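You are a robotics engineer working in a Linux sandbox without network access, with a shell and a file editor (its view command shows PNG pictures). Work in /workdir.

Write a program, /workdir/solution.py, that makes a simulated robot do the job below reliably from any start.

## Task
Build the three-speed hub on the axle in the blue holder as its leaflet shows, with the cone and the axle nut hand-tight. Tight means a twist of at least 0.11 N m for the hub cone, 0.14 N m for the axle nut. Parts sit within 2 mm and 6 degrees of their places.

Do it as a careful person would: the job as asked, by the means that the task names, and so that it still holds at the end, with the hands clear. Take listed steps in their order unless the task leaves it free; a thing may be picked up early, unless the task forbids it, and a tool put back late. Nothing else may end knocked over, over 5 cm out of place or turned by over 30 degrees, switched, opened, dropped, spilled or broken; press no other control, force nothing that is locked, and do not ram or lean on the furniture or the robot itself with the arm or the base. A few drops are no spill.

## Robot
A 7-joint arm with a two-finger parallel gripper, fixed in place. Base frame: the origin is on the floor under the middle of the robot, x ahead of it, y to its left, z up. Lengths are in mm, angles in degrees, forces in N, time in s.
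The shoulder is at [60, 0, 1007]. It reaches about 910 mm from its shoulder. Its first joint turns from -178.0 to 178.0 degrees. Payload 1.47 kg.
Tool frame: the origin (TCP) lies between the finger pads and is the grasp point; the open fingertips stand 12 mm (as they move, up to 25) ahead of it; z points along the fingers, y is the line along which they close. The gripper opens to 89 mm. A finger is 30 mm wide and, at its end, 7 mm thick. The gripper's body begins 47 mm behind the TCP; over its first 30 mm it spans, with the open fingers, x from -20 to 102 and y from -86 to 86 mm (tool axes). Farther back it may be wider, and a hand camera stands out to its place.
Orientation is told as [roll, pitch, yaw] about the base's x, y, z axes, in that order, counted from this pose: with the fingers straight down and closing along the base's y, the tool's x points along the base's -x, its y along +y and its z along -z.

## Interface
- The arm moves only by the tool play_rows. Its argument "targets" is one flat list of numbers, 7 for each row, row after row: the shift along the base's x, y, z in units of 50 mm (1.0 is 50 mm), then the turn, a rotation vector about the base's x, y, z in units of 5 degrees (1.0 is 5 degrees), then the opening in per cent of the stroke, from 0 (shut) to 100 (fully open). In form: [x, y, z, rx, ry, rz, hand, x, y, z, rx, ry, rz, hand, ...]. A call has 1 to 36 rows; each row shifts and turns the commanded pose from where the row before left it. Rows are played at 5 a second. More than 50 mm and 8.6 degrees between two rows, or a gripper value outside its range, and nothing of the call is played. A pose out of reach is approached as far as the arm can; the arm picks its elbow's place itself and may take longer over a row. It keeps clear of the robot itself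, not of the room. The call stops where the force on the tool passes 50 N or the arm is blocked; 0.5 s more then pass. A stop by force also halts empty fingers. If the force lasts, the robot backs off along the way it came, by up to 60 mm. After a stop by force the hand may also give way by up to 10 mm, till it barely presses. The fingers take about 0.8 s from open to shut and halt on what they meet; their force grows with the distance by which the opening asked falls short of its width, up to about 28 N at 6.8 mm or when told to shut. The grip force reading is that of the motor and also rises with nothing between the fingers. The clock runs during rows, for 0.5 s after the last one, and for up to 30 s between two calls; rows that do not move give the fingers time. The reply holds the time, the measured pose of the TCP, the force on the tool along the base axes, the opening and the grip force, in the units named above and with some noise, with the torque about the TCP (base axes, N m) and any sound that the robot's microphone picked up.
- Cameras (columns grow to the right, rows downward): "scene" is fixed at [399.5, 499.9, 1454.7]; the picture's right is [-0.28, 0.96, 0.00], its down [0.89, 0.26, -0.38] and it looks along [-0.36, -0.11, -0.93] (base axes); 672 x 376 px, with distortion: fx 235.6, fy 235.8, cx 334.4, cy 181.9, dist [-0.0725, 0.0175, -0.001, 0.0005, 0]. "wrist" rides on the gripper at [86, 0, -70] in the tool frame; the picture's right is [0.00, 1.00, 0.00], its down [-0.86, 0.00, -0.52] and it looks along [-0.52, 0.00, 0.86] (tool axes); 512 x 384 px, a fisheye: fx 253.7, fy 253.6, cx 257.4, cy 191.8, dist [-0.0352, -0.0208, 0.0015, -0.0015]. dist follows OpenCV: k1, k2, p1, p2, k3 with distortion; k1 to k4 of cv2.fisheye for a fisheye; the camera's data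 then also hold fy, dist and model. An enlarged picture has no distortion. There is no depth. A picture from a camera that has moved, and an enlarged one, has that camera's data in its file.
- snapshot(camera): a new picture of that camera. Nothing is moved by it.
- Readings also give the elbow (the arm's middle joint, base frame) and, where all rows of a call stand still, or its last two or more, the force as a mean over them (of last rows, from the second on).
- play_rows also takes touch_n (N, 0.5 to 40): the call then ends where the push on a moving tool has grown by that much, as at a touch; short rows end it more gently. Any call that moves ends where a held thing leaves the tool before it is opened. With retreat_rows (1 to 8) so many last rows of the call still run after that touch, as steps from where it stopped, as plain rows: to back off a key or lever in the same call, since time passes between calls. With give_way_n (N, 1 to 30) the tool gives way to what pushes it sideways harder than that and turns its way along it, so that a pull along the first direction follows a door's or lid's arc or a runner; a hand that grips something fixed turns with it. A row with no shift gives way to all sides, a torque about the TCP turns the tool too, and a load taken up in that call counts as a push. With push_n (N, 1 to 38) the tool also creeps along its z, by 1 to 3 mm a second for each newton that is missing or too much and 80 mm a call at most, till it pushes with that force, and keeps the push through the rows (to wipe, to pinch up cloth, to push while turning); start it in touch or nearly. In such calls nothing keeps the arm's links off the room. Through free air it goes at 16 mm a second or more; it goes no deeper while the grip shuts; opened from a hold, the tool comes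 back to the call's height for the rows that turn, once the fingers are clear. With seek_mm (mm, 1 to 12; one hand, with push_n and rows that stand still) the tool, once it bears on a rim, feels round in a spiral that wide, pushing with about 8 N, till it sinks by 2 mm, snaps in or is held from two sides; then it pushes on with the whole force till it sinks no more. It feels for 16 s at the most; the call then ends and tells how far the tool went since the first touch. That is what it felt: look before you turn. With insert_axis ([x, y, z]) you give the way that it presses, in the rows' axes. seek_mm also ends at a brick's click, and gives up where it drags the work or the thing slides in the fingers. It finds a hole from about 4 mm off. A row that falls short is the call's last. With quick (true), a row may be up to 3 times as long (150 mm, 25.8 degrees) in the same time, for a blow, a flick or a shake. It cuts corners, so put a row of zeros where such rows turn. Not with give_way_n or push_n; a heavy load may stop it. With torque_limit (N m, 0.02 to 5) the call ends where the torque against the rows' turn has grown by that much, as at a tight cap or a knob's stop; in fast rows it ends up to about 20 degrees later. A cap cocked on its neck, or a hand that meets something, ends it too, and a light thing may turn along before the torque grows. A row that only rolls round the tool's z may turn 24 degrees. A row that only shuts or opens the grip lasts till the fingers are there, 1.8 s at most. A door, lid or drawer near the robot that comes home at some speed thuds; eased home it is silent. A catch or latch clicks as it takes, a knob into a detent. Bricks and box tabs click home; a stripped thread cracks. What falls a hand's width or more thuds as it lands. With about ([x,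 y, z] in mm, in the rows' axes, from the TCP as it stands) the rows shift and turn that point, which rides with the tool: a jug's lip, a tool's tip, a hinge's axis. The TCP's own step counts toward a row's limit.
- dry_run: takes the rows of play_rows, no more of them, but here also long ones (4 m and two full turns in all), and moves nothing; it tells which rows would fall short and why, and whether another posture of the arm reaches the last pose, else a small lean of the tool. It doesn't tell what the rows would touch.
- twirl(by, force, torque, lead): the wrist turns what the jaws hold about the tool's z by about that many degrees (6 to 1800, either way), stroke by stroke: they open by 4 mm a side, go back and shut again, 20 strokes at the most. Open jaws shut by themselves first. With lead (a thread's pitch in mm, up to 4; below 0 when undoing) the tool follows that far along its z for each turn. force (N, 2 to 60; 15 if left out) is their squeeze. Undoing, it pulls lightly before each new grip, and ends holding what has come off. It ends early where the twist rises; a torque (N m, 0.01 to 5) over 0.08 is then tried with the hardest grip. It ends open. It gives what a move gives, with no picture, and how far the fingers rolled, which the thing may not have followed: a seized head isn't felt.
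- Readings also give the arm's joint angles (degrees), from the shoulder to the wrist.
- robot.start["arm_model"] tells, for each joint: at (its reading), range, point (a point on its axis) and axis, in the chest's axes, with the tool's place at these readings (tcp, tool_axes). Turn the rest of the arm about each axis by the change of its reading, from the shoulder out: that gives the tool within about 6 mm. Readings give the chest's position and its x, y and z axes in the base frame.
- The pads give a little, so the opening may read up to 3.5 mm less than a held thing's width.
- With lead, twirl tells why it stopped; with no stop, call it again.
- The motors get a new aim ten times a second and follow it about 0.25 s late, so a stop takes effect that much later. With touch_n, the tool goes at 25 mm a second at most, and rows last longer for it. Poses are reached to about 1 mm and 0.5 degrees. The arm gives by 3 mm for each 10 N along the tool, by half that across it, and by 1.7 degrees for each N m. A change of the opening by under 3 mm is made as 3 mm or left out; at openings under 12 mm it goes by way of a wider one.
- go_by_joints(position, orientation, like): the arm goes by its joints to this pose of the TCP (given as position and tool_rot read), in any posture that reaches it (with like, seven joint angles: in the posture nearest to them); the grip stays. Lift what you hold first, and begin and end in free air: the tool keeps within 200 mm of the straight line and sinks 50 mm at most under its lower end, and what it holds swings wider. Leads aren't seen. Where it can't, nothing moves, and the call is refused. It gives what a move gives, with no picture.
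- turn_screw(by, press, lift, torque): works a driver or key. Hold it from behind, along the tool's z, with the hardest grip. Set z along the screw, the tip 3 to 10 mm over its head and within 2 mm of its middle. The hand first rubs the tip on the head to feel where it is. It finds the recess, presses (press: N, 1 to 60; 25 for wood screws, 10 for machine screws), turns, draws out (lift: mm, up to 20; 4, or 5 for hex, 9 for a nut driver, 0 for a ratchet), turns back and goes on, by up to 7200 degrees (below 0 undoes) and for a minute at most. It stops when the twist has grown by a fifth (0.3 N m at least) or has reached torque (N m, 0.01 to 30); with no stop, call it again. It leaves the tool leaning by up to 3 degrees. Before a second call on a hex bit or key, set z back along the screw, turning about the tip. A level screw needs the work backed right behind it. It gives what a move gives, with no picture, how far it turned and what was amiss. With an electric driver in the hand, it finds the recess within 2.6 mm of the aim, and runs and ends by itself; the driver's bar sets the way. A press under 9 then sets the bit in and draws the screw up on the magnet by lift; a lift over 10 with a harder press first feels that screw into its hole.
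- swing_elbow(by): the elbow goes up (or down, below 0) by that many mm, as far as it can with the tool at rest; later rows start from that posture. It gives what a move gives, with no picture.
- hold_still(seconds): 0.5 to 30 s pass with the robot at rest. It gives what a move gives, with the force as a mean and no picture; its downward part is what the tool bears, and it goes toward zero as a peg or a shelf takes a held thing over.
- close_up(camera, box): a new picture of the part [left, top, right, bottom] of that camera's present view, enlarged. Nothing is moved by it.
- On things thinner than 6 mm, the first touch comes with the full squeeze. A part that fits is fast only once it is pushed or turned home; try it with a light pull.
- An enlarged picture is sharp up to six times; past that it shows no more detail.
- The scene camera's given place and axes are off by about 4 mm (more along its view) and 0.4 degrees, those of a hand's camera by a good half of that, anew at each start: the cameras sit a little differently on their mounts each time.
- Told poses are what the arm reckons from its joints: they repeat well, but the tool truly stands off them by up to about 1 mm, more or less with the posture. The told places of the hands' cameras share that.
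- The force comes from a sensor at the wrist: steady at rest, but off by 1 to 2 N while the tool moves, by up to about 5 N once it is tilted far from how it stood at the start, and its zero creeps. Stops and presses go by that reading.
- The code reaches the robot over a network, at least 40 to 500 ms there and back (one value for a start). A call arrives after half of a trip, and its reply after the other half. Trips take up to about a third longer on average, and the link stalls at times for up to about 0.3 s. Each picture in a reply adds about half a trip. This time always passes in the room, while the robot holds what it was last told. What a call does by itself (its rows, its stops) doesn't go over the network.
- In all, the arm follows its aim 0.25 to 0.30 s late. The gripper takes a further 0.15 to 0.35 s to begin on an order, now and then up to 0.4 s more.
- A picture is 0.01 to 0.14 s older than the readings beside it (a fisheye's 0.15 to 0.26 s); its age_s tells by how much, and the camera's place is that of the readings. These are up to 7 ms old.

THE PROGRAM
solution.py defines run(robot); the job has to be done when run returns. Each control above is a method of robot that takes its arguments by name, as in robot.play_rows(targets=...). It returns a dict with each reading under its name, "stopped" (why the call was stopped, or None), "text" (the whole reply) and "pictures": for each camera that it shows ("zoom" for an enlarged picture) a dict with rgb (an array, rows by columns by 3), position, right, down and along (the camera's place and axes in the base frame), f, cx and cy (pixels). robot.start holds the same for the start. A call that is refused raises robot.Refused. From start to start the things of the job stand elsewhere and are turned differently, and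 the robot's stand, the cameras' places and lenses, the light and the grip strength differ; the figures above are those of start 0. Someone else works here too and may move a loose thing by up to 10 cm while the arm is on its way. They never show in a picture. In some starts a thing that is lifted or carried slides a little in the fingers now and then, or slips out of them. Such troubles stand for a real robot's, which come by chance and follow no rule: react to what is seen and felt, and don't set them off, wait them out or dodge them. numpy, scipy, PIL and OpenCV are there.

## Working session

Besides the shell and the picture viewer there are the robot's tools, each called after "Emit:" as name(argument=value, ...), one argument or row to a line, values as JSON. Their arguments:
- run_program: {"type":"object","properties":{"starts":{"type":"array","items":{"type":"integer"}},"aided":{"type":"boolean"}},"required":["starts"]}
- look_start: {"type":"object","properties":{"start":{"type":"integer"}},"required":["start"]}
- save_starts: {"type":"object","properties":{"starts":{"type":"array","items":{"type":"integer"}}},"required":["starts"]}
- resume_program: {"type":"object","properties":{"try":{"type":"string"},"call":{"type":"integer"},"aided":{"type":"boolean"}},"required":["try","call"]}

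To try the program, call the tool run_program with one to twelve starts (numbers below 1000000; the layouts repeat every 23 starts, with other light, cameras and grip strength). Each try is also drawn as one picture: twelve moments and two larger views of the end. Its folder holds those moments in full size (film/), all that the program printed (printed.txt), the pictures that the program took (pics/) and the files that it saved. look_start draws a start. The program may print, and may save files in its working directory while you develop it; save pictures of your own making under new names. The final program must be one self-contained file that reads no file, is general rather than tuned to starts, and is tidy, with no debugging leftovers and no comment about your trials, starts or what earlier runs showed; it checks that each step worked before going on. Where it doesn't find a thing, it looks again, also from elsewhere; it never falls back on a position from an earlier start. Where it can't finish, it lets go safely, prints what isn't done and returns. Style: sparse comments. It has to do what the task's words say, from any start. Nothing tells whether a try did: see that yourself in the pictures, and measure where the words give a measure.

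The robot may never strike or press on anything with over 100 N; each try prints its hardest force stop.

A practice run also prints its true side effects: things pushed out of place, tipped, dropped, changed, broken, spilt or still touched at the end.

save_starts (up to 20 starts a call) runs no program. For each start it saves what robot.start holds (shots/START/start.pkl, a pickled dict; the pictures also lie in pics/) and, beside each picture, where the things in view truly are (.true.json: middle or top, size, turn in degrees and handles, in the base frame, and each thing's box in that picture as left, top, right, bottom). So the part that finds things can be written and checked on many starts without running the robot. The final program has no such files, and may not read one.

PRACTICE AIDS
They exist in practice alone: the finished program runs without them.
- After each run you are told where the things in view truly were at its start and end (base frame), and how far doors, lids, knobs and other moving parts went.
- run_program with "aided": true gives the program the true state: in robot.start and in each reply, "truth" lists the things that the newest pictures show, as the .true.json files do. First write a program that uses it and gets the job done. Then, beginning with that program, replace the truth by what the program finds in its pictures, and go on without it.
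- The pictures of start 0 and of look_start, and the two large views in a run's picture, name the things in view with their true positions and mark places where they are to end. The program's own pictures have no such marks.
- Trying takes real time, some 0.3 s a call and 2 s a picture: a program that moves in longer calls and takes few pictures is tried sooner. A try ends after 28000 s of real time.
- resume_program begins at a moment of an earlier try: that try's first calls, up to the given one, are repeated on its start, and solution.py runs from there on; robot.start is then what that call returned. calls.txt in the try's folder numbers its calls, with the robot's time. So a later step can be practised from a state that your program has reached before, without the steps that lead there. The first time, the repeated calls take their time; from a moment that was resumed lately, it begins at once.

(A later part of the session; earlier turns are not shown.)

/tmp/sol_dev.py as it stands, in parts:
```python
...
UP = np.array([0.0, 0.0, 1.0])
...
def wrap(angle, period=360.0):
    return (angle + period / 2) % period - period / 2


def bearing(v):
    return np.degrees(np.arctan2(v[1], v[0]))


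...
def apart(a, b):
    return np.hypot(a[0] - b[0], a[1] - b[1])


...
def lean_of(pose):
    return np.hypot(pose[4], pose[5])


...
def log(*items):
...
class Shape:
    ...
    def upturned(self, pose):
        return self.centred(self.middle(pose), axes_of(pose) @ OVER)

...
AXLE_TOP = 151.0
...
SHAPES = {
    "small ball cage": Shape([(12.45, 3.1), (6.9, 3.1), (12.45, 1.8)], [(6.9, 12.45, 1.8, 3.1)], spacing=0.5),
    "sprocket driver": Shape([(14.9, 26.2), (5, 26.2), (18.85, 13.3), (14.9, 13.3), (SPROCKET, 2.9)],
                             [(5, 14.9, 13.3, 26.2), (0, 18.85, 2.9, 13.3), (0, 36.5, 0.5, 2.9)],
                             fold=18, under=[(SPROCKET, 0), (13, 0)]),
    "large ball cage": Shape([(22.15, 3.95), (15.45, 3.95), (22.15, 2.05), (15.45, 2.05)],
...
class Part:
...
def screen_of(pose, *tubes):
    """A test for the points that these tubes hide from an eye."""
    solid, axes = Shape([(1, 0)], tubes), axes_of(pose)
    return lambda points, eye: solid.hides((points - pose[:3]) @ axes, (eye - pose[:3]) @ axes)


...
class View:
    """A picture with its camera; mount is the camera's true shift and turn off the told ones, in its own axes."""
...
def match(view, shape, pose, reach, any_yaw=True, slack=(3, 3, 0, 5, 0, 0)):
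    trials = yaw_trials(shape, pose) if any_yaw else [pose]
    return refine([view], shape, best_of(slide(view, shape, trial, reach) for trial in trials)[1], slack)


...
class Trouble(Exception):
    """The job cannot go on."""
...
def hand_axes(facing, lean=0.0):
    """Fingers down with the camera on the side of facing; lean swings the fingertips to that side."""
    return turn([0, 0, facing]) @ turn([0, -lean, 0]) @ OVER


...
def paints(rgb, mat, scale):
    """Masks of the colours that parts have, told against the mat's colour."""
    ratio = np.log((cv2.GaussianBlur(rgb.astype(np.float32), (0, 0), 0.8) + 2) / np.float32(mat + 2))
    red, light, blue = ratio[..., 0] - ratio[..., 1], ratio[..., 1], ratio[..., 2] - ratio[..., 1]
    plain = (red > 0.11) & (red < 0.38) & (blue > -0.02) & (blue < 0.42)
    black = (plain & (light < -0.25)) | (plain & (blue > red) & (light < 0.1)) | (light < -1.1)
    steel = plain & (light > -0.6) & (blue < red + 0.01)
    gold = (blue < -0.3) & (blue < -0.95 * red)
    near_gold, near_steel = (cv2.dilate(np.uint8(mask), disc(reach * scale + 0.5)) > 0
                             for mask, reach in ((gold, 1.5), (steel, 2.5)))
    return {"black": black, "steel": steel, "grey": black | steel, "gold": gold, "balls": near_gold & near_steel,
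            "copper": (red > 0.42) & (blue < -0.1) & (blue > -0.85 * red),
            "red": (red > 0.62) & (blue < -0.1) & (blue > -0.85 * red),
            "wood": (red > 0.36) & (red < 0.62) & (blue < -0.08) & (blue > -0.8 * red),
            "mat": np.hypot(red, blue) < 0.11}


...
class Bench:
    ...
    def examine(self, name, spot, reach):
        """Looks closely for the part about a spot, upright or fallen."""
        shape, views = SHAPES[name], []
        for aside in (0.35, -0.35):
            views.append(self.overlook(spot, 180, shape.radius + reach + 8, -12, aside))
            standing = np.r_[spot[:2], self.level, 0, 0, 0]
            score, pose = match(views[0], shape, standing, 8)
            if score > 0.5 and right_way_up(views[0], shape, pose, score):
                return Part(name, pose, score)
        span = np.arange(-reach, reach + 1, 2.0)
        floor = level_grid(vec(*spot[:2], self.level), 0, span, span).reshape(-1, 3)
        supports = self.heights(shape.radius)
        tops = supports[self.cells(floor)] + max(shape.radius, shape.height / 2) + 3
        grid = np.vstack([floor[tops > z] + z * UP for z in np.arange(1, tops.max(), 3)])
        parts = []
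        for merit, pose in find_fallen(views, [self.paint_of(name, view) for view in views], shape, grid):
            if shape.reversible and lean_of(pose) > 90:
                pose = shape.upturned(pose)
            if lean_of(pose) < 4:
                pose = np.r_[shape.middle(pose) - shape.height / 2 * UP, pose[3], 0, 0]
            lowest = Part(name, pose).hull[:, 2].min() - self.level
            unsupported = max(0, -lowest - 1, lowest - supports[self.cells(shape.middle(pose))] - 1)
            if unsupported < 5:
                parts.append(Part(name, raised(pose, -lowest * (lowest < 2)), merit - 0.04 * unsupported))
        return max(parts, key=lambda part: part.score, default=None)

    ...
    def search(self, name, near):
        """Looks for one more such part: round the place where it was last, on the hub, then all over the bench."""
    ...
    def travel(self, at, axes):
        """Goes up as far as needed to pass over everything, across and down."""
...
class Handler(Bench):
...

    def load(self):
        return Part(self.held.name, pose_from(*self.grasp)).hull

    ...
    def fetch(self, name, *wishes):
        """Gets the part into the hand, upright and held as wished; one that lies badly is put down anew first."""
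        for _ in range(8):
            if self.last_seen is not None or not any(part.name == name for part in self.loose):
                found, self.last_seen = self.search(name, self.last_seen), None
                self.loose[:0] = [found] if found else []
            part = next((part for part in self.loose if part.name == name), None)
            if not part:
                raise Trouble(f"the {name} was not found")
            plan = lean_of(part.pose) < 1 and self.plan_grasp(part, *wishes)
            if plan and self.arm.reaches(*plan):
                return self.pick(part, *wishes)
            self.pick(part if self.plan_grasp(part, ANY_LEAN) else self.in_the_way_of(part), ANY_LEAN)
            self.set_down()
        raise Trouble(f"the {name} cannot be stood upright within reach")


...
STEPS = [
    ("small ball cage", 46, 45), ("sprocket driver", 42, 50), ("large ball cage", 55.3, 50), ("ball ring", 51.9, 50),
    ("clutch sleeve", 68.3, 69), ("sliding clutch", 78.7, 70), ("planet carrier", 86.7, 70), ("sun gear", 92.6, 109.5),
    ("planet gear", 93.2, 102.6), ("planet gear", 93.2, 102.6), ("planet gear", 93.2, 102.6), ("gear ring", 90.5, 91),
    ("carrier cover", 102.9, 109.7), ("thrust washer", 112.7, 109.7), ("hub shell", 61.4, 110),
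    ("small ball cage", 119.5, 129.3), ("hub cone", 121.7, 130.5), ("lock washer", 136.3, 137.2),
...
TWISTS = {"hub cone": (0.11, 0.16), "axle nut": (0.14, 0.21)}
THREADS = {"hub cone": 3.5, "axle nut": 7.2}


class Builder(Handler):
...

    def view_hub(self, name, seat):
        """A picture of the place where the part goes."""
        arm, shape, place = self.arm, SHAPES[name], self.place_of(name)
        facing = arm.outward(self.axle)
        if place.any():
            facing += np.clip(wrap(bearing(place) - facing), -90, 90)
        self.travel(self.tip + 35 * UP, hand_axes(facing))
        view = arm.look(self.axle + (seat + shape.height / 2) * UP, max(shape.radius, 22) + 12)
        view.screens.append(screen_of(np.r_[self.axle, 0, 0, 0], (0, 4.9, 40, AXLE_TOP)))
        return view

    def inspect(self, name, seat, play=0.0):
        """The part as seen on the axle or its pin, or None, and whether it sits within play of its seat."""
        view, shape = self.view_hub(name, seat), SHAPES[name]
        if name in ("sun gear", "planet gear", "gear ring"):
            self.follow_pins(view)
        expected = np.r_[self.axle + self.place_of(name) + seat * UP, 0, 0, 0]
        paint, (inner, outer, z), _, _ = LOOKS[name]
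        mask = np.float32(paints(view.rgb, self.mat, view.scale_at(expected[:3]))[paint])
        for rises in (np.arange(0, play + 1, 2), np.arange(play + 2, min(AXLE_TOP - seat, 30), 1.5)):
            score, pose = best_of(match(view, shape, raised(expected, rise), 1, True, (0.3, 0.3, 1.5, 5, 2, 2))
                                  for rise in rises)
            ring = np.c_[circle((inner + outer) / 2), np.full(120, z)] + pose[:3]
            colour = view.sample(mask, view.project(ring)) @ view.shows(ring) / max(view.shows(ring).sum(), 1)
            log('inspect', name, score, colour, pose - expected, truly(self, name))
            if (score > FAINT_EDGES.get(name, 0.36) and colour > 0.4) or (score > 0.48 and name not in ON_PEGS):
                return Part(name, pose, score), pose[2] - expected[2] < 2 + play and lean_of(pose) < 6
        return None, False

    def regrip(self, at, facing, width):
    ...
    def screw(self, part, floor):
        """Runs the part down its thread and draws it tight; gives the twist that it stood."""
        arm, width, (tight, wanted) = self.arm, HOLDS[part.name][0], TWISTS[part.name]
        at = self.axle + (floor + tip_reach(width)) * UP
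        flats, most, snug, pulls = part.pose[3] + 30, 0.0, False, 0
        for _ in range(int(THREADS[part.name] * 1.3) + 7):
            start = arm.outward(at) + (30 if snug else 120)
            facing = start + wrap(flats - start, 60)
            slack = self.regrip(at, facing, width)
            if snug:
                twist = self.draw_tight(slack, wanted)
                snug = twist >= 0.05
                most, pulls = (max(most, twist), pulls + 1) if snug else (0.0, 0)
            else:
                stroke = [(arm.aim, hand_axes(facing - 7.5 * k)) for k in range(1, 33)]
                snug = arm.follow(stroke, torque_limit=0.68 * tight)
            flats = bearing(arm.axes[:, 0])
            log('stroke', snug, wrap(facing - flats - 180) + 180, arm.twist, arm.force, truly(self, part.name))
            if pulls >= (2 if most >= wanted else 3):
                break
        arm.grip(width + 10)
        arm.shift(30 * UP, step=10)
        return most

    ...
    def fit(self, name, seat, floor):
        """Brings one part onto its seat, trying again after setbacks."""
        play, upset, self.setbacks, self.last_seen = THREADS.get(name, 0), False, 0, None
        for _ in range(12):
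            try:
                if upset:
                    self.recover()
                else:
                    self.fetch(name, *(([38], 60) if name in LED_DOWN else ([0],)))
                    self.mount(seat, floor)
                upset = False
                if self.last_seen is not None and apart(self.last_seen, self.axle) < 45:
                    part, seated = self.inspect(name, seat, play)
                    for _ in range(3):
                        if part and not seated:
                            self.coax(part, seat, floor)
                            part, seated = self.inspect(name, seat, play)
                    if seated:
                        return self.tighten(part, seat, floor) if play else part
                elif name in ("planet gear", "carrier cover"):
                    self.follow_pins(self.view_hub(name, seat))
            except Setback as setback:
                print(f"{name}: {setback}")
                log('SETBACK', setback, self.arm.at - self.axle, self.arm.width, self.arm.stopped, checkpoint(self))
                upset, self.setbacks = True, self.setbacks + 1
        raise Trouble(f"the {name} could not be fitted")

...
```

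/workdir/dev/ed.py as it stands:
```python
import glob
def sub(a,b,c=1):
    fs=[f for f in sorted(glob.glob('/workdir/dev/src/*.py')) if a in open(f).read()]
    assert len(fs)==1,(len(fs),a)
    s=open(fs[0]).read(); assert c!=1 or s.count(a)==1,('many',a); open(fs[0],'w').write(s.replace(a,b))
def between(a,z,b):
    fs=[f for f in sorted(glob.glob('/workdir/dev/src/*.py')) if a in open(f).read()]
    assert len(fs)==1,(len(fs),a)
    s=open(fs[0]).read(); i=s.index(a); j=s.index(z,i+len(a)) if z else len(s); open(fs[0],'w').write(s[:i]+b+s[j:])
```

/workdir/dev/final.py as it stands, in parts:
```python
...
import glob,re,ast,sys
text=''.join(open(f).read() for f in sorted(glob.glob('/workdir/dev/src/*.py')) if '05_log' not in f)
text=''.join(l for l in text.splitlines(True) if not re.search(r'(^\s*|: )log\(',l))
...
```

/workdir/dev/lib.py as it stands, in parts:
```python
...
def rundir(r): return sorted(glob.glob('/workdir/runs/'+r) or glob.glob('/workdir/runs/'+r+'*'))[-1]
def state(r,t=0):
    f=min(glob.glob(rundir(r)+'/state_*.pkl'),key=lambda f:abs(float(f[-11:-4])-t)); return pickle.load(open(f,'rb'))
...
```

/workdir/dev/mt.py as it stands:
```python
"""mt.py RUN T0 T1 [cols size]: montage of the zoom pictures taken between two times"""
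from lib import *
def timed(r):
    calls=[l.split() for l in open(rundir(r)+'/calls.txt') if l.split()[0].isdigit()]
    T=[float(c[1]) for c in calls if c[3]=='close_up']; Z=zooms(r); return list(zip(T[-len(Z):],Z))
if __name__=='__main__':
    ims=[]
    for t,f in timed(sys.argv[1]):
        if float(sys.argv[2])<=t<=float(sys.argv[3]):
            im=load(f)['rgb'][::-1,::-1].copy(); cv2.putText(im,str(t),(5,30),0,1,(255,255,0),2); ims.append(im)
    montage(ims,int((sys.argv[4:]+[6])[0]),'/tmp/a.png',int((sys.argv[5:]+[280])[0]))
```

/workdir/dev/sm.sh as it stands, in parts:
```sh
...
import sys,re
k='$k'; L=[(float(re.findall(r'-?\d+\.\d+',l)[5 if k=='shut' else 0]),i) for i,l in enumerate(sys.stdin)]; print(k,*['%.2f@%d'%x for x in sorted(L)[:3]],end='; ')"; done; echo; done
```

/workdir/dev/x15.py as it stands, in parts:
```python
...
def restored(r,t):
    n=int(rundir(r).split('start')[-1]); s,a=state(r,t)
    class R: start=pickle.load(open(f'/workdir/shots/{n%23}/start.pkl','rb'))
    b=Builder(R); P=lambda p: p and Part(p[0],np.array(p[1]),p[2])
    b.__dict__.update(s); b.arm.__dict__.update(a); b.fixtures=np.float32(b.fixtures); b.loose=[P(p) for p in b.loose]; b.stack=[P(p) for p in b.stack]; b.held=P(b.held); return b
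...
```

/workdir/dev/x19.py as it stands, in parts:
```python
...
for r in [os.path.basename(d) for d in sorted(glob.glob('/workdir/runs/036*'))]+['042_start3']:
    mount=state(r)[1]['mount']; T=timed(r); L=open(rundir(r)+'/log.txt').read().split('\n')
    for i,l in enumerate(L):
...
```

View /tmp/a.png

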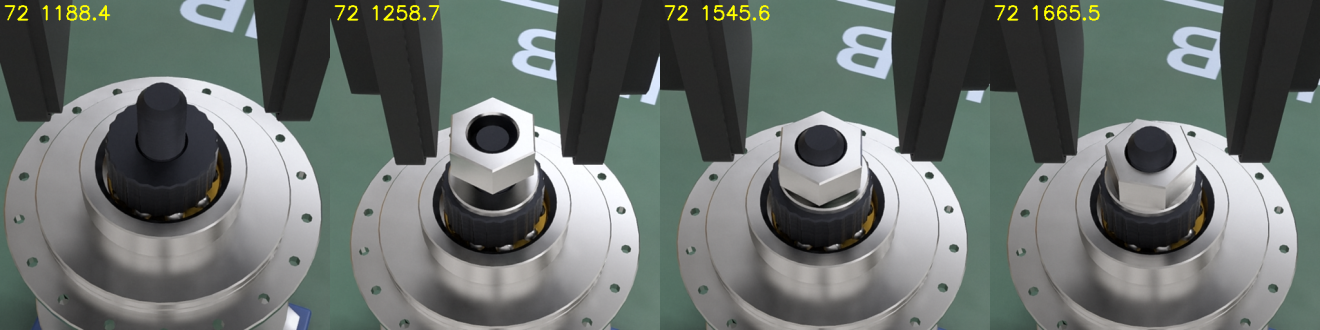

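```bash
cd /workdir/dev; cat > /tmp/e.py <<'E'
import sys; sys.path.insert(0,'/workdir/dev')
from ed import *
sub('''    gold = (blue < -0.3) & (blue < -0.95 * red)
''','''    glaring = rgb[..., :2].min(-1) > 245
    gold = ((blue < -0.3) & (blue < -0.95 * red)) | (glaring & (rgb[..., 2] < 222))
''')
sub('''    def view_hub(self, name, seat):''','''    def view_hub(self, name, seat, aside=0):''')
sub('''        self.travel(self.tip + 35 * UP, hand_axes(facing))
''','''        self.travel(self.tip + 35 * UP, hand_axes(facing + aside))
''')
sub('''    def inspect(self, name, seat, play=0.0):
        """The part as seen on the axle or its pin, or None, and whether it sits within play of its seat."""
        view, shape = self.view_hub(name, seat), SHAPES[name]
''','''    def make_out(self, view, name, seat, play):
        """The part as this picture shows it on the axle or its pin, or None."""
        shape = SHAPES[name]
''')
sub('''                return Part(name, pose, score), pose[2] - expected[2] < 2 + play and lean_of(pose) < 6
        return None, False
''','''                return Part(name, pose, score)
        return None

    def inspect(self, name, seat, play=0.0):
        """The part, or None, and whether it sits within play of its seat; in doubt, views from other sides decide."""
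        seated, hanging = [], []
        for aside in (0, 50, -50):
            part = self.make_out(self.view_hub(name, seat, aside), name, seat, play)
            if part:
                home = part.pose[2] - self.level < seat + play + 2 and lean_of(part.pose) < 6
                (seated if home else hanging).append(part)
            if len(seated) > len(hanging):
                return seated[-1], True
        return (hanging[0] if hanging else None), False
''')
sub('''            if self.last_seen is not None or not any(part.name == name for part in self.loose):
                found, self.last_seen = self.search(name, self.last_seen), None
                self.loose[:0] = [found] if found else []
''','''            if self.last_seen is not None or not any(part.name == name for part in self.loose):
                found = self.search(name, self.last_seen)
                if found:
                    self.loose.insert(0, found)
                elif self.left_at_hub():
                    raise Trouble(f"the {name} went out of sight at the hub")
                self.last_seen = None
''')
sub('''    def load(self):''','''    def left_at_hub(self):
        return self.last_seen is not None and apart(self.last_seen, self.axle) < 45

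    def load(self):''')
sub('''                if self.last_seen is not None and apart(self.last_seen, self.axle) < 45:
''','''                if self.left_at_hub():
''')
sub('''        flats, most, snug, pulls = part.pose[3] + 30, 0.0, False, 0
        for _ in range(int(THREADS[part.name] * 1.3) + 7):
''','''        flats, most, snug, pulls, turned = part.pose[3] + 30, 0.0, False, 0, 0.0
        for _ in range(40):
''')
sub('''            flats = bearing(arm.axes[:, 0])
''','''            flats = bearing(arm.axes[:, 0])
            turned += wrap(facing - flats - 120) + 120
''')
sub('''            if pulls >= (2 if most >= wanted else 3):
''','''            if pulls >= (2 if most >= wanted else 3) or (not snug and turned / 360 > THREADS[part.name] / PITCH + 3):
''')
sub('''THREADS = {"hub cone": 3.5, "axle nut": 7.2}
''','''THREADS = {"hub cone": 3.5, "axle nut": 7.2}
PITCH = 1.2
''')
E
python3 /tmp/e.py && python3 final.py /tmp/fin.py && python3 build.py && python3 mock.py 036_start24 2>&1 | tail -3
awk '$1>=545 && $1<=653 {d=$2-p; if (p && d>3.5) printf "%.0f ", d; else printf ". "; p=$2}' ../runs/047_start72/calls.txt; echo
cat > x22.py <<'E'
"""false positives of make_out: ask for part k in the check picture of part k-1; margins of right_way_up"""
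from x15 import *
import sol_dev as S, collections
L=[]; S.log=lambda *a:L.append(a); S.truly=lambda *a:0
res=collections.defaultdict(list)
for r in sys.argv[1:]:
    steps=[float(l.split('t=')[1]) for l in open(rundir(r)+'/log.txt') if l.startswith('STEP')]; T=timed(r)
    for k,t in enumerate(steps):
        if not k: continue
        b=restored(r,t); f=[f for tt,f in T if tt<t+1.5][-1]; v=View(load(f),b.arm.mount)
        v.screens.append(screen_of(np.r_[b.axle,0,0,0],(0,4.9,40,AXLE_TOP))); L.clear()
        name,seat,_=STEPS[k]; p=b.make_out(v,name,seat,THREADS.get(name,0))
        print(k,name.replace(' ','_'),r,int(bool(p)),*['%.2f %.2f'%(a[2],a[3]) for a in L],flush=True)
E
(python3 x22.py 044_start46 044_start48 044_start51 044_start55 044_start57 > /tmp/o1 & python3 x22.py 046_start58 046_start60 046_start62 046_start65 046_start29 > /tmp/o2; wait); cat /tmp/o1 /tmp/o2 | python3 -c "
import sys,collections
R=collections.defaultdict(list)
for l in sys.stdin:
    w=l.split(); R[(int(w[0]),w[1])].append(list(map(float,w[3:]))+[0,0])
for k,v in sorted(R.items()): print(k,'false',int(sum(x[0] for x in v)),'/',len(v),'seat score<=%.2f colour<=%.2f; high score<=%.2f colour<=%.2f'%tuple(max(x[i] for x in v) for i in (1,2,3,4)))"
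```

```text
1796 lines
The hub cone stands a twist of 0.16 N m.
The axle nut stands a twist of 0.22 N m.
ok 340 calls 705 s sim 18 s cpu
. . 5 . . 10 . 8 . . 11 . 8 . . . . . . . . . . . . . 4 . . . . . . . . . . . . . 5 . . . . . . . . . . . . . 5 . . 4 . . . . . . . . . . 5 . . 10 . 8 . . 8 . . . . . . . . . . 4 . . 8 . . . . . . . . . . 5 . . 9 . . 5 . 
(1, 'sprocket_driver') false 0 / 10 seat score<=0.07 colour<=0.06; high score<=0.07 colour<=0.07
(2, 'large_ball_cage') false 0 / 10 seat score<=0.22 colour<=0.00; high score<=0.32 colour<=0.00
(3, 'ball_ring') false 0 / 10 seat score<=0.17 colour<=0.22; high score<=0.16 colour<=0.22
(4, 'clutch_sleeve') false 0 / 10 seat score<=0.09 colour<=0.00; high score<=0.11 colour<=0.00
(5, 'sliding_clutch') false 0 / 10 seat score<=0.11 colour<=0.03; high score<=0.14 colour<=0.21
(6, 'planet_carrier') false 0 / 10 seat score<=0.10 colour<=0.51; high score<=0.11 colour<=0.45
(7, 'sun_gear') false 0 / 10 seat score<=0.04 colour<=0.60; high score<=0.13 colour<=0.42
(8, 'planet_gear') false 0 / 10 seat score<=0.09 colour<=0.00; high score<=0.19 colour<=0.00
(9, 'planet_gear') false 0 / 10 seat score<=0.05 colour<=0.00; high score<=0.11 colour<=0.35
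(10, 'planet_gear') false 0 / 10 seat score<=0.17 colour<=0.00; high score<=0.19 colour<=0.22
(11, 'gear_ring') false 0 / 10 seat score<=0.25 colour<=0.19; high score<=0.22 colour<=0.08
(12, 'carrier_cover') false 0 / 10 seat score<=0.13 colour<=0.40; high score<=0.15 colour<=0.36
(13, 'thrust_washer') false 0 / 10 seat score<=0.35 colour<=0.00; high score<=0.29 colour<=0.00
(14, 'hub_shell') false 0 / 10 seat score<=0.04 colour<=0.42; high score<=0.06 colour<=0.39
(15, 'small_ball_cage') false 0 / 10 seat score<=0.42 colour<=0.00; high score<=0.51 colour<=0.00
(16, 'hub_cone') false 0 / 10 seat score<=0.28 colour<=0.56; high score<=0.12 colour<=0.53
(17, 'lock_washer') false 0 / 10 seat score<=0.34 colour<=0.02; high score<=0.30 colour<=0.03
(18, 'axle_nut') false 0 / 10 seat score<=0.24 colour<=0.68; high score<=0.06 colour<=0.45
```

```bash
cd /workdir/dev; cat > x23.py <<'E'
"""margins of right_way_up in the near pictures"""
from x15 import *
for r in sys.argv[1:]:
    m=state(r)[1]['mount']; T=timed(r); near=None
    for l in open(rundir(r)+'/log.txt'):
        if l.startswith('near'):
            name=re.match(r'near ([a-z ]+) ',l)[1]; near=name,list(map(float,re.findall(r'-?\d+\.\d+',l)))
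        if l.startswith('shut') and not SHAPES[near[0]].reversible:
            t=float(l.split()[-1]); f=[f for tt,f in T if tt<t-2][-1]; sh=SHAPES[near[0]]; v=View(load(f),m); pose=np.array(near[1][1:7])
            print(near[0].replace(' ','_'),near[1][0],round(match(v,sh,sh.upturned(pose),6)[0],2),r,flush=True)
E
(python3 x23.py $(cd ../runs; ls -d 044_*) > /tmp/o1 & python3 x23.py $(cd ../runs; ls -d 046_*) > /tmp/o2; wait); cat /tmp/o1 /tmp/o2 | awk '{printf "%s %.2f\n",$1,$2-$3}' | sort -k1,1 -k2,2n | awk '{n[$1]++; if(n[$1]<=4) s[$1]=s[$1]" "$2} END{for(k in s) print k,n[k],s[k]}'; grep -E "twist|stroke" ../runs/046_start67/log.txt | awk '{ if ($1=="twist") printf "%d ", $2*100+.5; else printf "|%s%d ", substr($2,1,1),$3}'; echo; python3 - <<'E'
import glob,re,collections,numpy as np
T=collections.defaultdict(list)
for d in glob.glob('/workdir/runs/04[46]_*')+glob.glob('/workdir/runs/036_*'):
    for l in open(d+'/log.txt'):
        w=l.split()[0]
        if w in('holder','cal'): T[w].append(float(l.split()[1]))
print({k:sorted(v)[:4] for k,v in T.items()})
E
```

```text
planet_carrier 40  0.24 0.27 0.29 0.29
ball_ring 29  0.21 0.29 0.31 0.33
hub_shell 26  0.22 0.25 0.26 0.30
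sprocket_driver 36  0.45 0.47 0.47 0.49
hub_cone 29  0.26 0.28 0.33 0.34
carrier_cover 28  0.21 0.22 0.22 0.23
|F240 |F239 |F239 |F240 |T102 10 12 15 15 10 7 13 9 10 10 14 11 8 11 12 10 |T79 13 13 10 13 16 13 8 11 17 9 10 14 13 9 9 16 |T79 12 13 6 7 13 8 7 11 14 10 6 12 7 6 11 16 |T79 |F240 |F240 |F240 |F240 |F239 |F239 |F239 |F240 |T217 7 8 16 6 17 16 14 21 22 |T44 21 22 |T9 
{'holder': [0.18, 0.63, 0.69, 0.7], 'cal': [0.55, 0.59, 0.61, 0.62]}
```

Emit:
run_program(
  starts=[72,74,78,81,82,83,84,85,86,87,88,89],
)

```text
start 72: the program ran to its end; ended at 1617 s after 680 calls; force stops 0; side effects: none; picture: runs/048_start72/film.png
truly, at the start (base frame, mm): small ball cage middle [442.0, 428.0, 761.0], turned -92.0 degrees; sprocket driver middle [560.0, 537.0, 753.0], turned -176.0 degrees; large ball cage middle [487.0, 217.0, 743.0], turned 39.0 degrees; ball ring middle [617.0, 320.0, 747.0], turned 108.0 degrees; clutch sleeve middle [548.0, 386.0, 745.0], turned 175.0 degrees; sliding clutch middle [702.0, 375.0, 744.0], turned -112.0 degrees; planet carrier middle [693.0, 453.0, 751.0], turned 1.0 degrees; sun gear middle [506.0, 383.0, 744.0], turned 22.0 degrees; planet gear middle [446.0, 26.0, 744.0], turned 152.0 degrees; planet gear middle [380.0, 240.0, 744.0], turned 3.0 degrees; planet gear middle [529.0, -18.0, 744.0], turned -179.0 degrees; gear ring middle [600.0, 58.0, 746.0], turned -39.0 degrees; carrier cover middle [695.0, 225.0, 745.0], turned -67.0 degrees; thrust washer middle [439.0, 336.0, 760.0], turned -92.0 degrees; hub shell middle [453.0, 100.0, 774.0], turned -25.0 degrees; small ball cage middle [440.0, 382.0, 761.0], turned -92.0 degrees
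truly, at the end (base frame, mm): sprocket driver middle [590.0, 186.0, 795.0], turned 154.0 degrees; ball ring middle [590.0, 186.0, 799.0], turned 87.0 degrees; hub shell middle [591.0, 186.0, 835.0], turned -20.0 degrees; small ball cage middle [590.0, 186.0, 862.0], turned -126.0 degrees; lock washer middle [590.0, 185.0, 878.0], turned -144.0 degrees; hub cone middle [590.0, 185.0, 869.0], turned -100.0 degrees; axle nut middle [590.0, 185.0, 883.0], turned 140.0 degrees; hub leaflet middle [839.0, 185.0, 873.0], turned -90.0 degrees; long peg board middle [440.0, 359.0, 751.0], turned -92.0 degrees
planet gear: the fingers did not close on the part
The hub cone stands a twist of 0.16 N m.
The axle nut stands a twist of 0.21 N m.
The hub is built; the cone and the axle nut are tight.

start 74: the program ran to its end; ended at 1123 s after 575 calls; force stops 0; side effects: none; picture: runs/048_start74/film.png
truly, at the start (base frame, mm): small ball cage middle [419.0, 461.0, 761.0], turned -84.0 degrees; sprocket driver middle [536.0, 410.0, 753.0], turned 12.0 degrees; large ball cage middle [468.0, 58.0, 743.0], turned -73.0 degrees; ball ring middle [665.0, 101.0, 747.0], turned 16.0 degrees; clutch sleeve middle [662.0, 270.0, 745.0], turned -84.0 degrees; sliding clutch middle [608.0, 276.0, 744.0], turned 41.0 degrees; planet carrier middle [770.0, 485.0, 751.0], turned 178.0 degrees; sun gear middle [528.0, 306.0, 744.0], turned -108.0 degrees; planet gear middle [438.0, 252.0, 744.0], turned -14.0 degrees; planet gear middle [671.0, 233.0, 744.0], turned 137.0 degrees; gear ring middle [559.0, -71.0, 746.0], turned 71.0 degrees; carrier cover middle [393.0, 116.0, 745.0], turned -51.0 degrees; thrust washer middle [428.0, 369.0, 760.0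], turned -84.0 degrees; hub shell middle [669.0, -45.0, 774.0], turned -70.0 degrees; small ball cage middle [423.0, 415.0, 761.0], turned -84.0 degrees; lock washer middle [433.0, 323.0, 760.0], turned -84.0 degrees
truly, at the end (base frame, mm): sprocket driver middle [590.0, 185.0, 795.0], turned -9.0 degrees; hub shell middle [591.0, 185.0, 835.0], turned -47.0 degrees; small ball cage middle [590.0, 185.0, 862.0], turned -124.0 degrees; lock washer middle [590.0, 185.0, 878.0], turned 74.0 degrees; hub cone middle [590.0, 185.0, 869.0], turned 140.0 degrees; axle nut middle [590.0, 185.0, 883.0], turned -156.0 degrees; hub leaflet middle [834.0, 167.0, 873.0], turned -91.0 degrees; long peg board middle [427.0, 392.0, 751.0], turned -84.0 degrees
sprocket driver: the part is not where it was
sprocket driver: the part has shifted in the fingers
large ball cage: the arm does not get to its aim
The hub cone stands a twist of 0.17 N m.
The axle nut stands a twist of 0.27 N m.
The hub is built; the cone and the axle nut are tight.

start 78: the program ran to its end; ended at 1221 s after 540 calls; force stops 0; side effects: none; picture: runs/048_start78/film.png
truly, at the start (base frame, mm): small ball cage middle [579.0, 46.0, 761.0], turned -135.0 degrees; sprocket driver middle [759.0, -42.0, 753.0], turned -153.0 degrees; large ball cage middle [580.0, -104.0, 743.0], turned -173.0 degrees; ball ring middle [700.0, 138.0, 747.0], turned -5.0 degrees; clutch sleeve middle [492.0, -165.0, 745.0], turned -105.0 degrees; sliding clutch middle [582.0, -306.0, 744.0], turned -120.0 degrees; planet carrier middle [844.0, -107.0, 751.0], turned 169.0 degrees; planet gear middle [441.0, -173.0, 744.0], turned 164.0 degrees; planet gear middle [526.0, -137.0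, 744.0], turned 113.0 degrees; planet gear middle [420.0, -201.0, 744.0], turned 75.0 degrees; gear ring middle [341.0, -230.0, 746.0], turned 65.0 degrees; carrier cover middle [666.0, -240.0, 745.0], turned 81.0 degrees; thrust washer middle [514.0, -20.0, 760.0], turned -135.0 degrees; hub shell middle [368.0, -377.0, 774.0], turned -162.0 degrees; small ball cage middle [547.0, 13.0, 761.0], turned -135.0 degrees; lock washer middle [482.0, -52.0, 760.0], turned -135.0 degrees
truly, at the end (base frame, mm): sprocket driver middle [548.0, -215.0, 795.0], turned -177.0 degrees; ball ring middle [548.0, -216.0, 799.0], turned -31.0 degrees; hub shell middle [548.0, -216.0, 835.0], turned -135.0 degrees; small ball cage middle [548.0, -216.0, 862.0], turned -169.0 degrees; lock washer middle [548.0, -216.0, 878.0], turned -176.0 degrees; hub cone middle [548.0, -216.0, 869.0], turned 142.0 degrees; axle nut middle [548.0, -216.0, 883.0], turned 97.0 degrees; hub leaflet middle [735.0, -389.0, 873.0], turned -135.0 degrees; long peg board middle [531.0, -3.0, 751.0], turned -135.0 degrees
The hub cone stands a twist of 0.18 N m.
The axle nut stands a twist of 0.25 N m.
The hub is built; the cone and the axle nut are tight.

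start 81: the program ran to its end; ended at 1356 s after 596 calls; force stops 0; side effects: none; picture: runs/048_start81/film.png
truly, at the start (base frame, mm): small ball cage middle [464.0, 547.0, 761.0], turned -87.0 degrees; sprocket driver middle [595.0, 429.0, 753.0], turned 107.0 degrees; large ball cage middle [696.0, 400.0, 743.0], turned -125.0 degrees; ball ring middle [712.0, 238.0, 747.0], turned 20.0 degrees; clutch sleeve middle [584.0, 204.0, 745.0], turned -131.0 degrees; sliding clutch middle [543.0, 130.0, 744.0], turned 20.0 degrees; planet carrier middle [523.0, 655.0, 751.0], turned -89.0 degrees; sun gear middle [719.0, 468.0, 744.0], turned 116.0 degrees; planet gear middle [450.0, 138.0, 744.0], turned 165.0 degrees; gear ring middle [513.0, 251.0, 746.0], turned -142.0 degrees; carrier cover middle [547.0, 335.0, 745.0], turned -13.0 degrees; thrust washer middle [469.0, 455.0, 760.0], turned -87.0 degrees; hub shell middle [689.0, 38.0, 774.0], turned -82.0 degrees; small ball cage middle [466.0, 501.0, 761.0], turned -87.0 degrees; lock washer middle [472.0, 409.0, 760.0], turned -87.0 degrees; hub cone middle [825.0, -5.0, 747.0], turned -166.0 degrees
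truly, at the end (base frame, mm): sprocket driver middle [640.0, 285.0, 795.0], turned 92.0 degrees; ball ring middle [640.0, 285.0, 799.0], turned 6.0 degrees; hub shell middle [639.0, 285.0, 835.0], turned -59.0 degrees; small ball cage middle [640.0, 286.0, 862.0], turned -119.0 degrees; lock washer middle [640.0, 285.0, 878.0], turned 61.0 degrees; hub cone middle [640.0, 285.0, 869.0], turned -140.0 degrees; axle nut middle [640.0, 285.0, 883.0], turned 89.0 degrees; hub leaflet middle [890.0, 270.0, 873.0], turned -93.0 degrees; long peg board middle [468.0, 478.0, 751.0], turned -87.0 degrees
clutch sleeve: the fingers did not close on the part
sun gear: the part slipped from the fingers
The hub cone stands a twist of 0.23 N m.
The axle nut stands a twist of 0.23 N m.
The hub is built; the cone and the axle nut are tight.

start 82: the program ran to its end; ended at 1399 s after 606 calls; force stops 0; side effects: none; picture: runs/048_start82/film.png
truly, at the start (base frame, mm): small ball cage middle [476.0, 386.0, 761.0], turned -82.0 degrees; sprocket driver middle [638.0, 443.0, 753.0], turned -18.0 degrees; large ball cage middle [553.0, 63.0, 743.0], turned 81.0 degrees; ball ring middle [713.0, 169.0, 747.0], turned -110.0 degrees; clutch sleeve middle [452.0, 196.0, 745.0], turned -50.0 degrees; sliding clutch middle [513.0, -1.0, 744.0], turned -152.0 degrees; planet carrier middle [742.0, 423.0, 751.0], turned -104.0 degrees; sun gear middle [589.0, 191.0, 744.0], turned -116.0 degrees; planet gear middle [750.0, 100.0, 744.0], turned 64.0 degrees; planet gear middle [609.0, -81.0, 744.0], turned 142.0 degrees; planet gear middle [466.0, 156.0, 744.0], turned -41.0 degrees; gear ring middle [532.0, 172.0, 746.0], turned -91.0 degrees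; carrier cover middle [590.0, -17.0, 745.0], turned -122.0 degrees; thrust washer middle [488.0, 295.0, 760.0], turned -82.0 degrees; hub shell middle [725.0, -67.0, 774.0], turned -65.0 degrees; small ball cage middle [482.0, 340.0, 761.0], turned -82.0 degrees
truly, at the end (base frame, mm): sprocket driver middle [640.0, 185.0, 795.0], turned -46.0 degrees; ball ring middle [640.0, 185.0, 799.0], turned -113.0 degrees; hub shell middle [640.0, 186.0, 835.0], turned -41.0 degrees; small ball cage middle [640.0, 186.0, 862.0], turned -125.0 degrees; lock washer middle [640.0, 185.0, 878.0], turned 32.0 degrees; hub cone middle [640.0, 185.0, 869.0], turned -56.0 degrees; axle nut middle [640.0, 185.0, 883.0], turned 18.0 degrees; hub leaflet middle [900.0, 146.0, 873.0], turned -90.0 degrees; long peg board middle [485.0, 318.0, 751.0], turned -82.0 degrees
ball ring: the part slipped from the fingers
planet gear: the fingers did not close on the part
The hub cone stands a twist of 0.18 N m.
The axle nut stands a twist of 0.25 N m.
The hub is built; the cone and the axle nut are tight.

start 83: the program ran to its end; ended at 1239 s after 582 calls; force stops 0; side effects: none; picture: runs/048_start83/film.png
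truly, at the start (base frame, mm): small ball cage middle [598.0, -374.0, 761.0], turned 173.0 degrees; sprocket driver middle [535.0, -493.0, 753.0], turned -127.0 degrees; large ball cage middle [427.0, -448.0, 743.0], turned -65.0 degrees; ball ring middle [503.0, -619.0, 747.0], turned 114.0 degrees; clutch sleeve middle [404.0, -655.0, 745.0], turned 50.0 degrees; sliding clutch middle [289.0, -349.0, 744.0], turned -28.0 degrees; planet carrier middle [651.0, -569.0, 751.0], turned -139.0 degrees; sun gear middle [337.0, -414.0, 744.0], turned 146.0 degrees; planet gear middle [65.0, -600.0, 744.0], turned 64.0 degrees; planet gear middle [387.0, -384.0, 744.0], turned -110.0 degrees; planet gear middle [272.0, -658.0, 744.0], turned 121.0 degrees; gear ring middle [142.0, -602.0, 746.0], turned -150.0 degrees; carrier cover middle [56.0, -533.0, 745.0], turned 63.0 degrees; thrust washer middle [507.0, -362.0, 760.0], turned 173.0 degrees; hub shell middle [174.0, -503.0, 774.0], turned -27.0 degrees; small ball cage middle [552.0, -368.0, 761.0], turned 173.0 degrees
truly, at the end (base frame, mm): sprocket driver middle [335.0, -540.0, 795.0], turned -144.0 degrees; hub shell middle [335.0, -541.0, 835.0], turned -13.0 degrees; small ball cage middle [335.0, -541.0, 862.0], turned 146.0 degrees; lock washer middle [335.0, -540.0, 878.0], turned 149.0 degrees; hub cone middle [335.0, -540.0, 869.0], turned -144.0 degrees; axle nut middle [335.0, -540.0, 883.0], turned -5.0 degrees; hub leaflet middle [335.0, -789.0, 873.0], turned 180.0 degrees; long peg board middle [529.0, -365.0, 751.0], turned 173.0 degrees
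sliding clutch: the part is not where it was
carrier cover: the part has shifted in the fingers
The hub cone stands a twist of 0.18 N m.
The axle nut stands a twist of 0.27 N m.
The hub is built; the cone and the axle nut are tight.

start 84: the program ran to its end; ended at 1138 s after 554 calls; force stops 0; side effects: none; picture: runs/048_start84/film.png
truly, at the start (base frame, mm): small ball cage middle [302.0, 338.0, 761.0], turned -43.0 degrees; sprocket driver middle [417.0, 394.0, 753.0], turned 136.0 degrees; large ball cage middle [506.0, 458.0, 743.0], turned 146.0 degrees; ball ring middle [372.0, 540.0, 747.0], turned -45.0 degrees; sliding clutch middle [533.0, 387.0, 744.0], turned -2.0 degrees; planet carrier middle [525.0, 134.0, 751.0], turned -134.0 degrees; planet gear middle [597.0, 16.0, 744.0], turned 13.0 degrees; planet gear middle [758.0, 83.0, 744.0], turned 0.0 degrees; gear ring middle [657.0, 304.0, 746.0], turned -65.0 degrees; carrier cover middle [723.0, 30.0, 745.0], turned -134.0 degrees; hub shell middle [723.0, 226.0, 774.0], turned -133.0 degrees; small ball cage middle [335.0, 307.0, 761.0], turned -43.0 degrees; hub cone middle [647.0, -5.0, 747.0], turned 6.0 degrees; axle nut middle [514.0, 231.0, 744.0], turned 23.0 degrees; pedal dust cap middle [187.0, 491.0, 756.0], turned -45.0 degrees
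truly, at the end (base frame, mm): sprocket driver middle [569.0, 265.0, 795.0], turned 115.0 degrees; ball ring middle [569.0, 265.0, 799.0], turned -73.0 degrees; hub shell middle [569.0, 265.0, 835.0], turned -124.0 degrees; small ball cage middle [569.0, 265.0, 862.0], turned -14.0 degrees; lock washer middle [569.0, 266.0, 878.0], turned -101.0 degrees; hub cone middle [569.0, 265.0, 869.0], turned 34.0 degrees; axle nut middle [569.0, 265.0, 883.0], turned -41.0 degrees; hub leaflet middle [738.0, 453.0, 873.0], turned -45.0 degrees; long peg board middle [352.0, 291.0, 751.0], turned -43.0 degrees
The hub cone stands a twist of 0.18 N m.
The axle nut stands a twist of 0.30 N m.
The hub is built; the cone and the axle nut are tight.

start 85: the program ran to its end; ended at 1205 s after 576 calls; force stops 0; side effects: none; picture: runs/048_start85/film.png
truly, at the start (base frame, mm): small ball cage middle [163.0, 464.0, 761.0], turned -74.0 degrees; sprocket driver middle [249.0, 608.0, 753.0], turned 46.0 degrees; large ball cage middle [327.0, 412.0, 743.0], turned -98.0 degrees; ball ring middle [274.0, 479.0, 747.0], turned 52.0 degrees; clutch sleeve middle [381.0, 667.0, 745.0], turned -39.0 degrees; sliding clutch middle [326.0, 312.0, 744.0], turned 111.0 degrees; planet carrier middle [528.0, 359.0, 751.0], turned -27.0 degrees; sun gear middle [446.0, 441.0, 744.0], turned 125.0 degrees; planet gear middle [460.0, 58.0, 744.0], turned -72.0 degrees; planet gear middle [335.0, 190.0, 744.0], turned 9.0 degrees; gear ring middle [569.0, 231.0, 746.0], turned -27.0 degrees; carrier cover middle [443.0, 171.0, 745.0], turned -75.0 degrees; thrust washer middle [188.0, 375.0, 760.0], turned -74.0 degrees; hub shell middle [599.0, 33.0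, 774.0], turned -81.0 degrees; small ball cage middle [175.0, 420.0, 761.0], turned -74.0 degrees; lock washer middle [200.0, 331.0, 760.0], turned -74.0 degrees
truly, at the end (base frame, mm): sprocket driver middle [428.0, 336.0, 795.0], turned 16.0 degrees; hub shell middle [428.0, 336.0, 835.0], turned -42.0 degrees; small ball cage middle [428.0, 336.0, 862.0], turned -107.0 degrees; lock washer middle [428.0, 336.0, 878.0], turned -98.0 degrees; hub cone middle [428.0, 336.0, 869.0], turned 124.0 degrees; axle nut middle [428.0, 336.0, 883.0], turned 40.0 degrees; hub leaflet middle [585.0, 515.0, 873.0], turned -47.0 degrees; long peg board middle [182.0, 397.0, 751.0], turned -74.0 degrees
sun gear: the part is not where it was
hub cone: the part is not where it was
hub cone: the part is not where it was
The hub cone stands a twist of 0.17 N m.
The axle nut stands a twist of 0.24 N m.
The hub is built; the cone and the axle nut are tight.

start 86: the program ran to its end; ended at 1140 s after 560 calls; force stops 0; side effects: none; picture: runs/048_start86/film.png
truly, at the start (base frame, mm): small ball cage middle [520.0, -353.0, 761.0], turned 178.0 degrees; sprocket driver middle [681.0, -461.0, 753.0], turned 23.0 degrees; large ball cage middle [347.0, -427.0, 743.0], turned -33.0 degrees; ball ring middle [497.0, -621.0, 747.0], turned 131.0 degrees; clutch sleeve middle [286.0, -470.0, 745.0], turned -17.0 degrees; sliding clutch middle [295.0, -625.0, 744.0], turned -49.0 degrees; planet carrier middle [634.0, -629.0, 751.0], turned -51.0 degrees; sun gear middle [440.0, -457.0, 744.0], turned 7.0 degrees; planet gear middle [238.0, -576.0, 744.0], turned 8.0 degrees; planet gear middle [431.0, -603.0, 744.0], turned -9.0 degrees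; planet gear middle [194.0, -363.0, 744.0], turned 51.0 degrees; gear ring middle [223.0, -485.0, 746.0], turned -35.0 degrees; carrier cover middle [178.0, -617.0, 745.0], turned 79.0 degrees; thrust washer middle [428.0, -349.0, 760.0], turned 178.0 degrees; hub shell middle [97.0, -422.0, 774.0], turned 72.0 degrees; small ball cage middle [474.0, -351.0, 761.0], turned 178.0 degrees
truly, at the end (base frame, mm): sprocket driver middle [335.0, -540.0, 795.0], turned 0.0 degrees; hub shell middle [335.0, -540.0, 835.0], turned 93.0 degrees; small ball cage middle [335.0, -540.0, 862.0], turned 152.0 degrees; lock washer middle [335.0, -540.0, 878.0], turned 45.0 degrees; hub cone middle [335.0, -540.0, 869.0], turned -164.0 degrees; axle nut middle [335.0, -540.0, 883.0], turned 177.0 degrees; hub leaflet middle [359.0, -791.0, 873.0], turned -179.0 degrees; long peg board middle [451.0, -350.0, 751.0], turned 178.0 degrees
sliding clutch: the part has shifted in the fingers
hub cone: the part slipped from the fingers
The hub cone stands a twist of 0.17 N m.
The axle nut stands a twist of 0.22 N m.
The hub is built; the cone and the axle nut are tight.

start 87: the program ran to its end; ended at 1496 s after 619 calls; force stops 0; side effects: none; picture: runs/048_start87/film.png
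truly, at the start (base frame, mm): small ball cage middle [361.0, 166.0, 761.0], turned -48.0 degrees; sprocket driver middle [614.0, 400.0, 753.0], turned -157.0 degrees; large ball cage middle [517.0, 291.0, 743.0], turned -169.0 degrees; ball ring middle [597.0, -14.0, 747.0], turned 118.0 degrees; clutch sleeve middle [614.0, 279.0, 745.0], turned 92.0 degrees; sliding clutch middle [559.0, 208.0, 744.0], turned -178.0 degrees; planet carrier middle [491.0, 158.0, 751.0], turned -9.0 degrees; sun gear middle [544.0, 52.0, 744.0], turned -54.0 degrees; planet gear middle [686.0, 189.0, 744.0], turned -123.0 degrees; planet gear middle [842.0, 22.0, 744.0], turned 108.0 degrees; gear ring middle [629.0, -97.0, 746.0], turned 145.0 degrees; carrier cover middle [780.0, 77.0, 745.0], turned -14.0 degrees; thrust washer middle [423.0, 98.0, 760.0], turned -48.0 degrees; hub shell middle [803.0, -54.0, 774.0], turned 58.0 degrees; small ball cage middle [392.0, 132.0, 761.0], turned -48.0 degrees; lock washer middle [454.0, 64.0, 760.0], turned -48.0 degrees
truly, at the end (base frame, mm): sprocket driver middle [640.0, 124.0, 795.0], turned 140.0 degrees; ball ring middle [640.0, 123.0, 799.0], turned 142.0 degrees; hub shell middle [640.0, 123.0, 835.0], turned 74.0 degrees; small ball cage middle [639.0, 123.0, 862.0], turned -26.0 degrees; lock washer middle [639.0, 124.0, 878.0], turned -38.0 degrees; hub cone middle [640.0, 124.0, 869.0], turned -144.0 degrees; axle nut middle [640.0, 124.0, 883.0], turned 7.0 degrees; hub leaflet middle [844.0, 227.0, 873.0], turned -44.0 degrees; long peg board middle [407.0, 115.0, 751.0], turned -48.0 degrees
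sliding clutch: the part has shifted in the fingers
planet carrier: the part slipped from the fingers
gear ring: the part is not where it was
The hub cone stands a twist of 0.21 N m.
The axle nut stands a twist of 0.28 N m.
The hub is built; the cone and the axle nut are tight.

start 88: the program ran to its end; ended at 1258 s after 546 calls; force stops 0; side effects: none; picture: runs/048_start88/film.png
truly, at the start (base frame, mm): sprocket driver middle [775.0, 118.0, 753.0], turned -117.0 degrees; large ball cage middle [758.0, -124.0, 743.0], turned -158.0 degrees; ball ring middle [431.0, -46.0, 747.0], turned -34.0 degrees; clutch sleeve middle [632.0, -283.0, 745.0], turned -90.0 degrees; sliding clutch middle [463.0, -279.0, 744.0], turned 149.0 degrees; planet carrier middle [660.0, -73.0, 751.0], turned -8.0 degrees; planet gear middle [281.0, -266.0, 744.0], turned -117.0 degrees; planet gear middle [543.0, -297.0, 744.0], turned 109.0 degrees; gear ring middle [480.0, -117.0, 746.0], turned 168.0 degrees; carrier cover middle [412.0, -173.0, 745.0], turned 67.0 degrees; thrust washer middle [572.0, 62.0, 760.0], turned -127.0 degrees; hub shell middle [485.0, -393.0, 774.0], turned -55.0 degrees; small ball cage middle [600.0, 99.0, 761.0], turned -127.0 degrees; hub cone middle [341.0, -214.0, 747.0], turned -67.0 degrees; axle nut middle [360.0, -325.0, 744.0], turned -51.0 degrees
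truly, at the end (base frame, mm): sprocket driver middle [584.0, -180.0, 795.0], turned -144.0 degrees; ball ring middle [584.0, -180.0, 799.0], turned -52.0 degrees; hub shell middle [584.0, -180.0, 835.0], turned -31.0 degrees; small ball cage middle [583.0, -180.0, 862.0], turned -168.0 degrees; lock washer middle [583.0, -181.0, 878.0], turned 25.0 degrees; hub cone middle [583.0, -180.0, 869.0], turned -49.0 degrees; axle nut middle [583.0, -180.0, 883.0], turned -81.0 degrees; hub leaflet middle [724.0, -389.0, 873.0], turned -133.0 degrees; long peg board middle [586.0, 81.0, 751.0], turned -127.0 degrees
ball ring: the part is not where it was
The hub cone stands a twist of 0.17 N m.
The axle nut stands a twist of 0.22 N m.
The hub is built; the cone and the axle nut are tight.

start 89: the program ran to its end; ended at 1176 s after 593 calls; force stops 0; side effects: none; picture: runs/048_start89/film.png
truly, at the start (base frame, mm): small ball cage middle [414.0, 273.0, 761.0], turned -83.0 degrees; sprocket driver middle [496.0, 369.0, 753.0], turned 118.0 degrees; large ball cage middle [632.0, 16.0, 743.0], turned -144.0 degrees; ball ring middle [519.0, 218.0, 747.0], turned -177.0 degrees; clutch sleeve middle [687.0, 281.0, 745.0], turned -113.0 degrees; sliding clutch middle [611.0, 171.0, 744.0], turned 8.0 degrees; planet carrier middle [465.0, 35.0, 751.0], turned 59.0 degrees; planet gear middle [341.0, -139.0, 744.0], turned 125.0 degrees; planet gear middle [356.0, 103.0, 744.0], turned -171.0 degrees; gear ring middle [428.0, -189.0, 746.0], turned 117.0 degrees; carrier cover middle [475.0, -72.0, 745.0], turned 88.0 degrees; thrust washer middle [424.0, 181.0, 760.0], turned -83.0 degrees; hub shell middle [574.0, -83.0, 774.0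], turned 112.0 degrees; small ball cage middle [419.0, 227.0, 761.0], turned -83.0 degrees; lock washer middle [429.0, 136.0, 760.0], turned -83.0 degrees; hub cone middle [541.0, -240.0, 747.0], turned -170.0 degrees
truly, at the end (base frame, mm): sprocket driver middle [540.0, 35.0, 795.0], turned 85.0 degrees; hub shell middle [539.0, 35.0, 835.0], turned 125.0 degrees; small ball cage middle [540.0, 35.0, 862.0], turned -137.0 degrees; lock washer middle [540.0, 36.0, 878.0], turned -144.0 degrees; hub cone middle [540.0, 35.0, 869.0], turned -140.0 degrees; axle nut middle [540.0, 35.0, 883.0], turned -58.0 degrees; hub leaflet middle [789.0, 35.0, 873.0], turned -90.0 degrees; long peg board middle [422.0, 204.0, 751.0], turned -83.0 degrees
large ball cage: the part slipped from the fingers
planet carrier: the part slipped from the fingers
sun gear: the part slipped from the fingers
The hub cone stands a twist of 0.21 N m.
The axle nut stands a twist of 0.29 N m.
The hub is built; the cone and the axle nut are tight.
```

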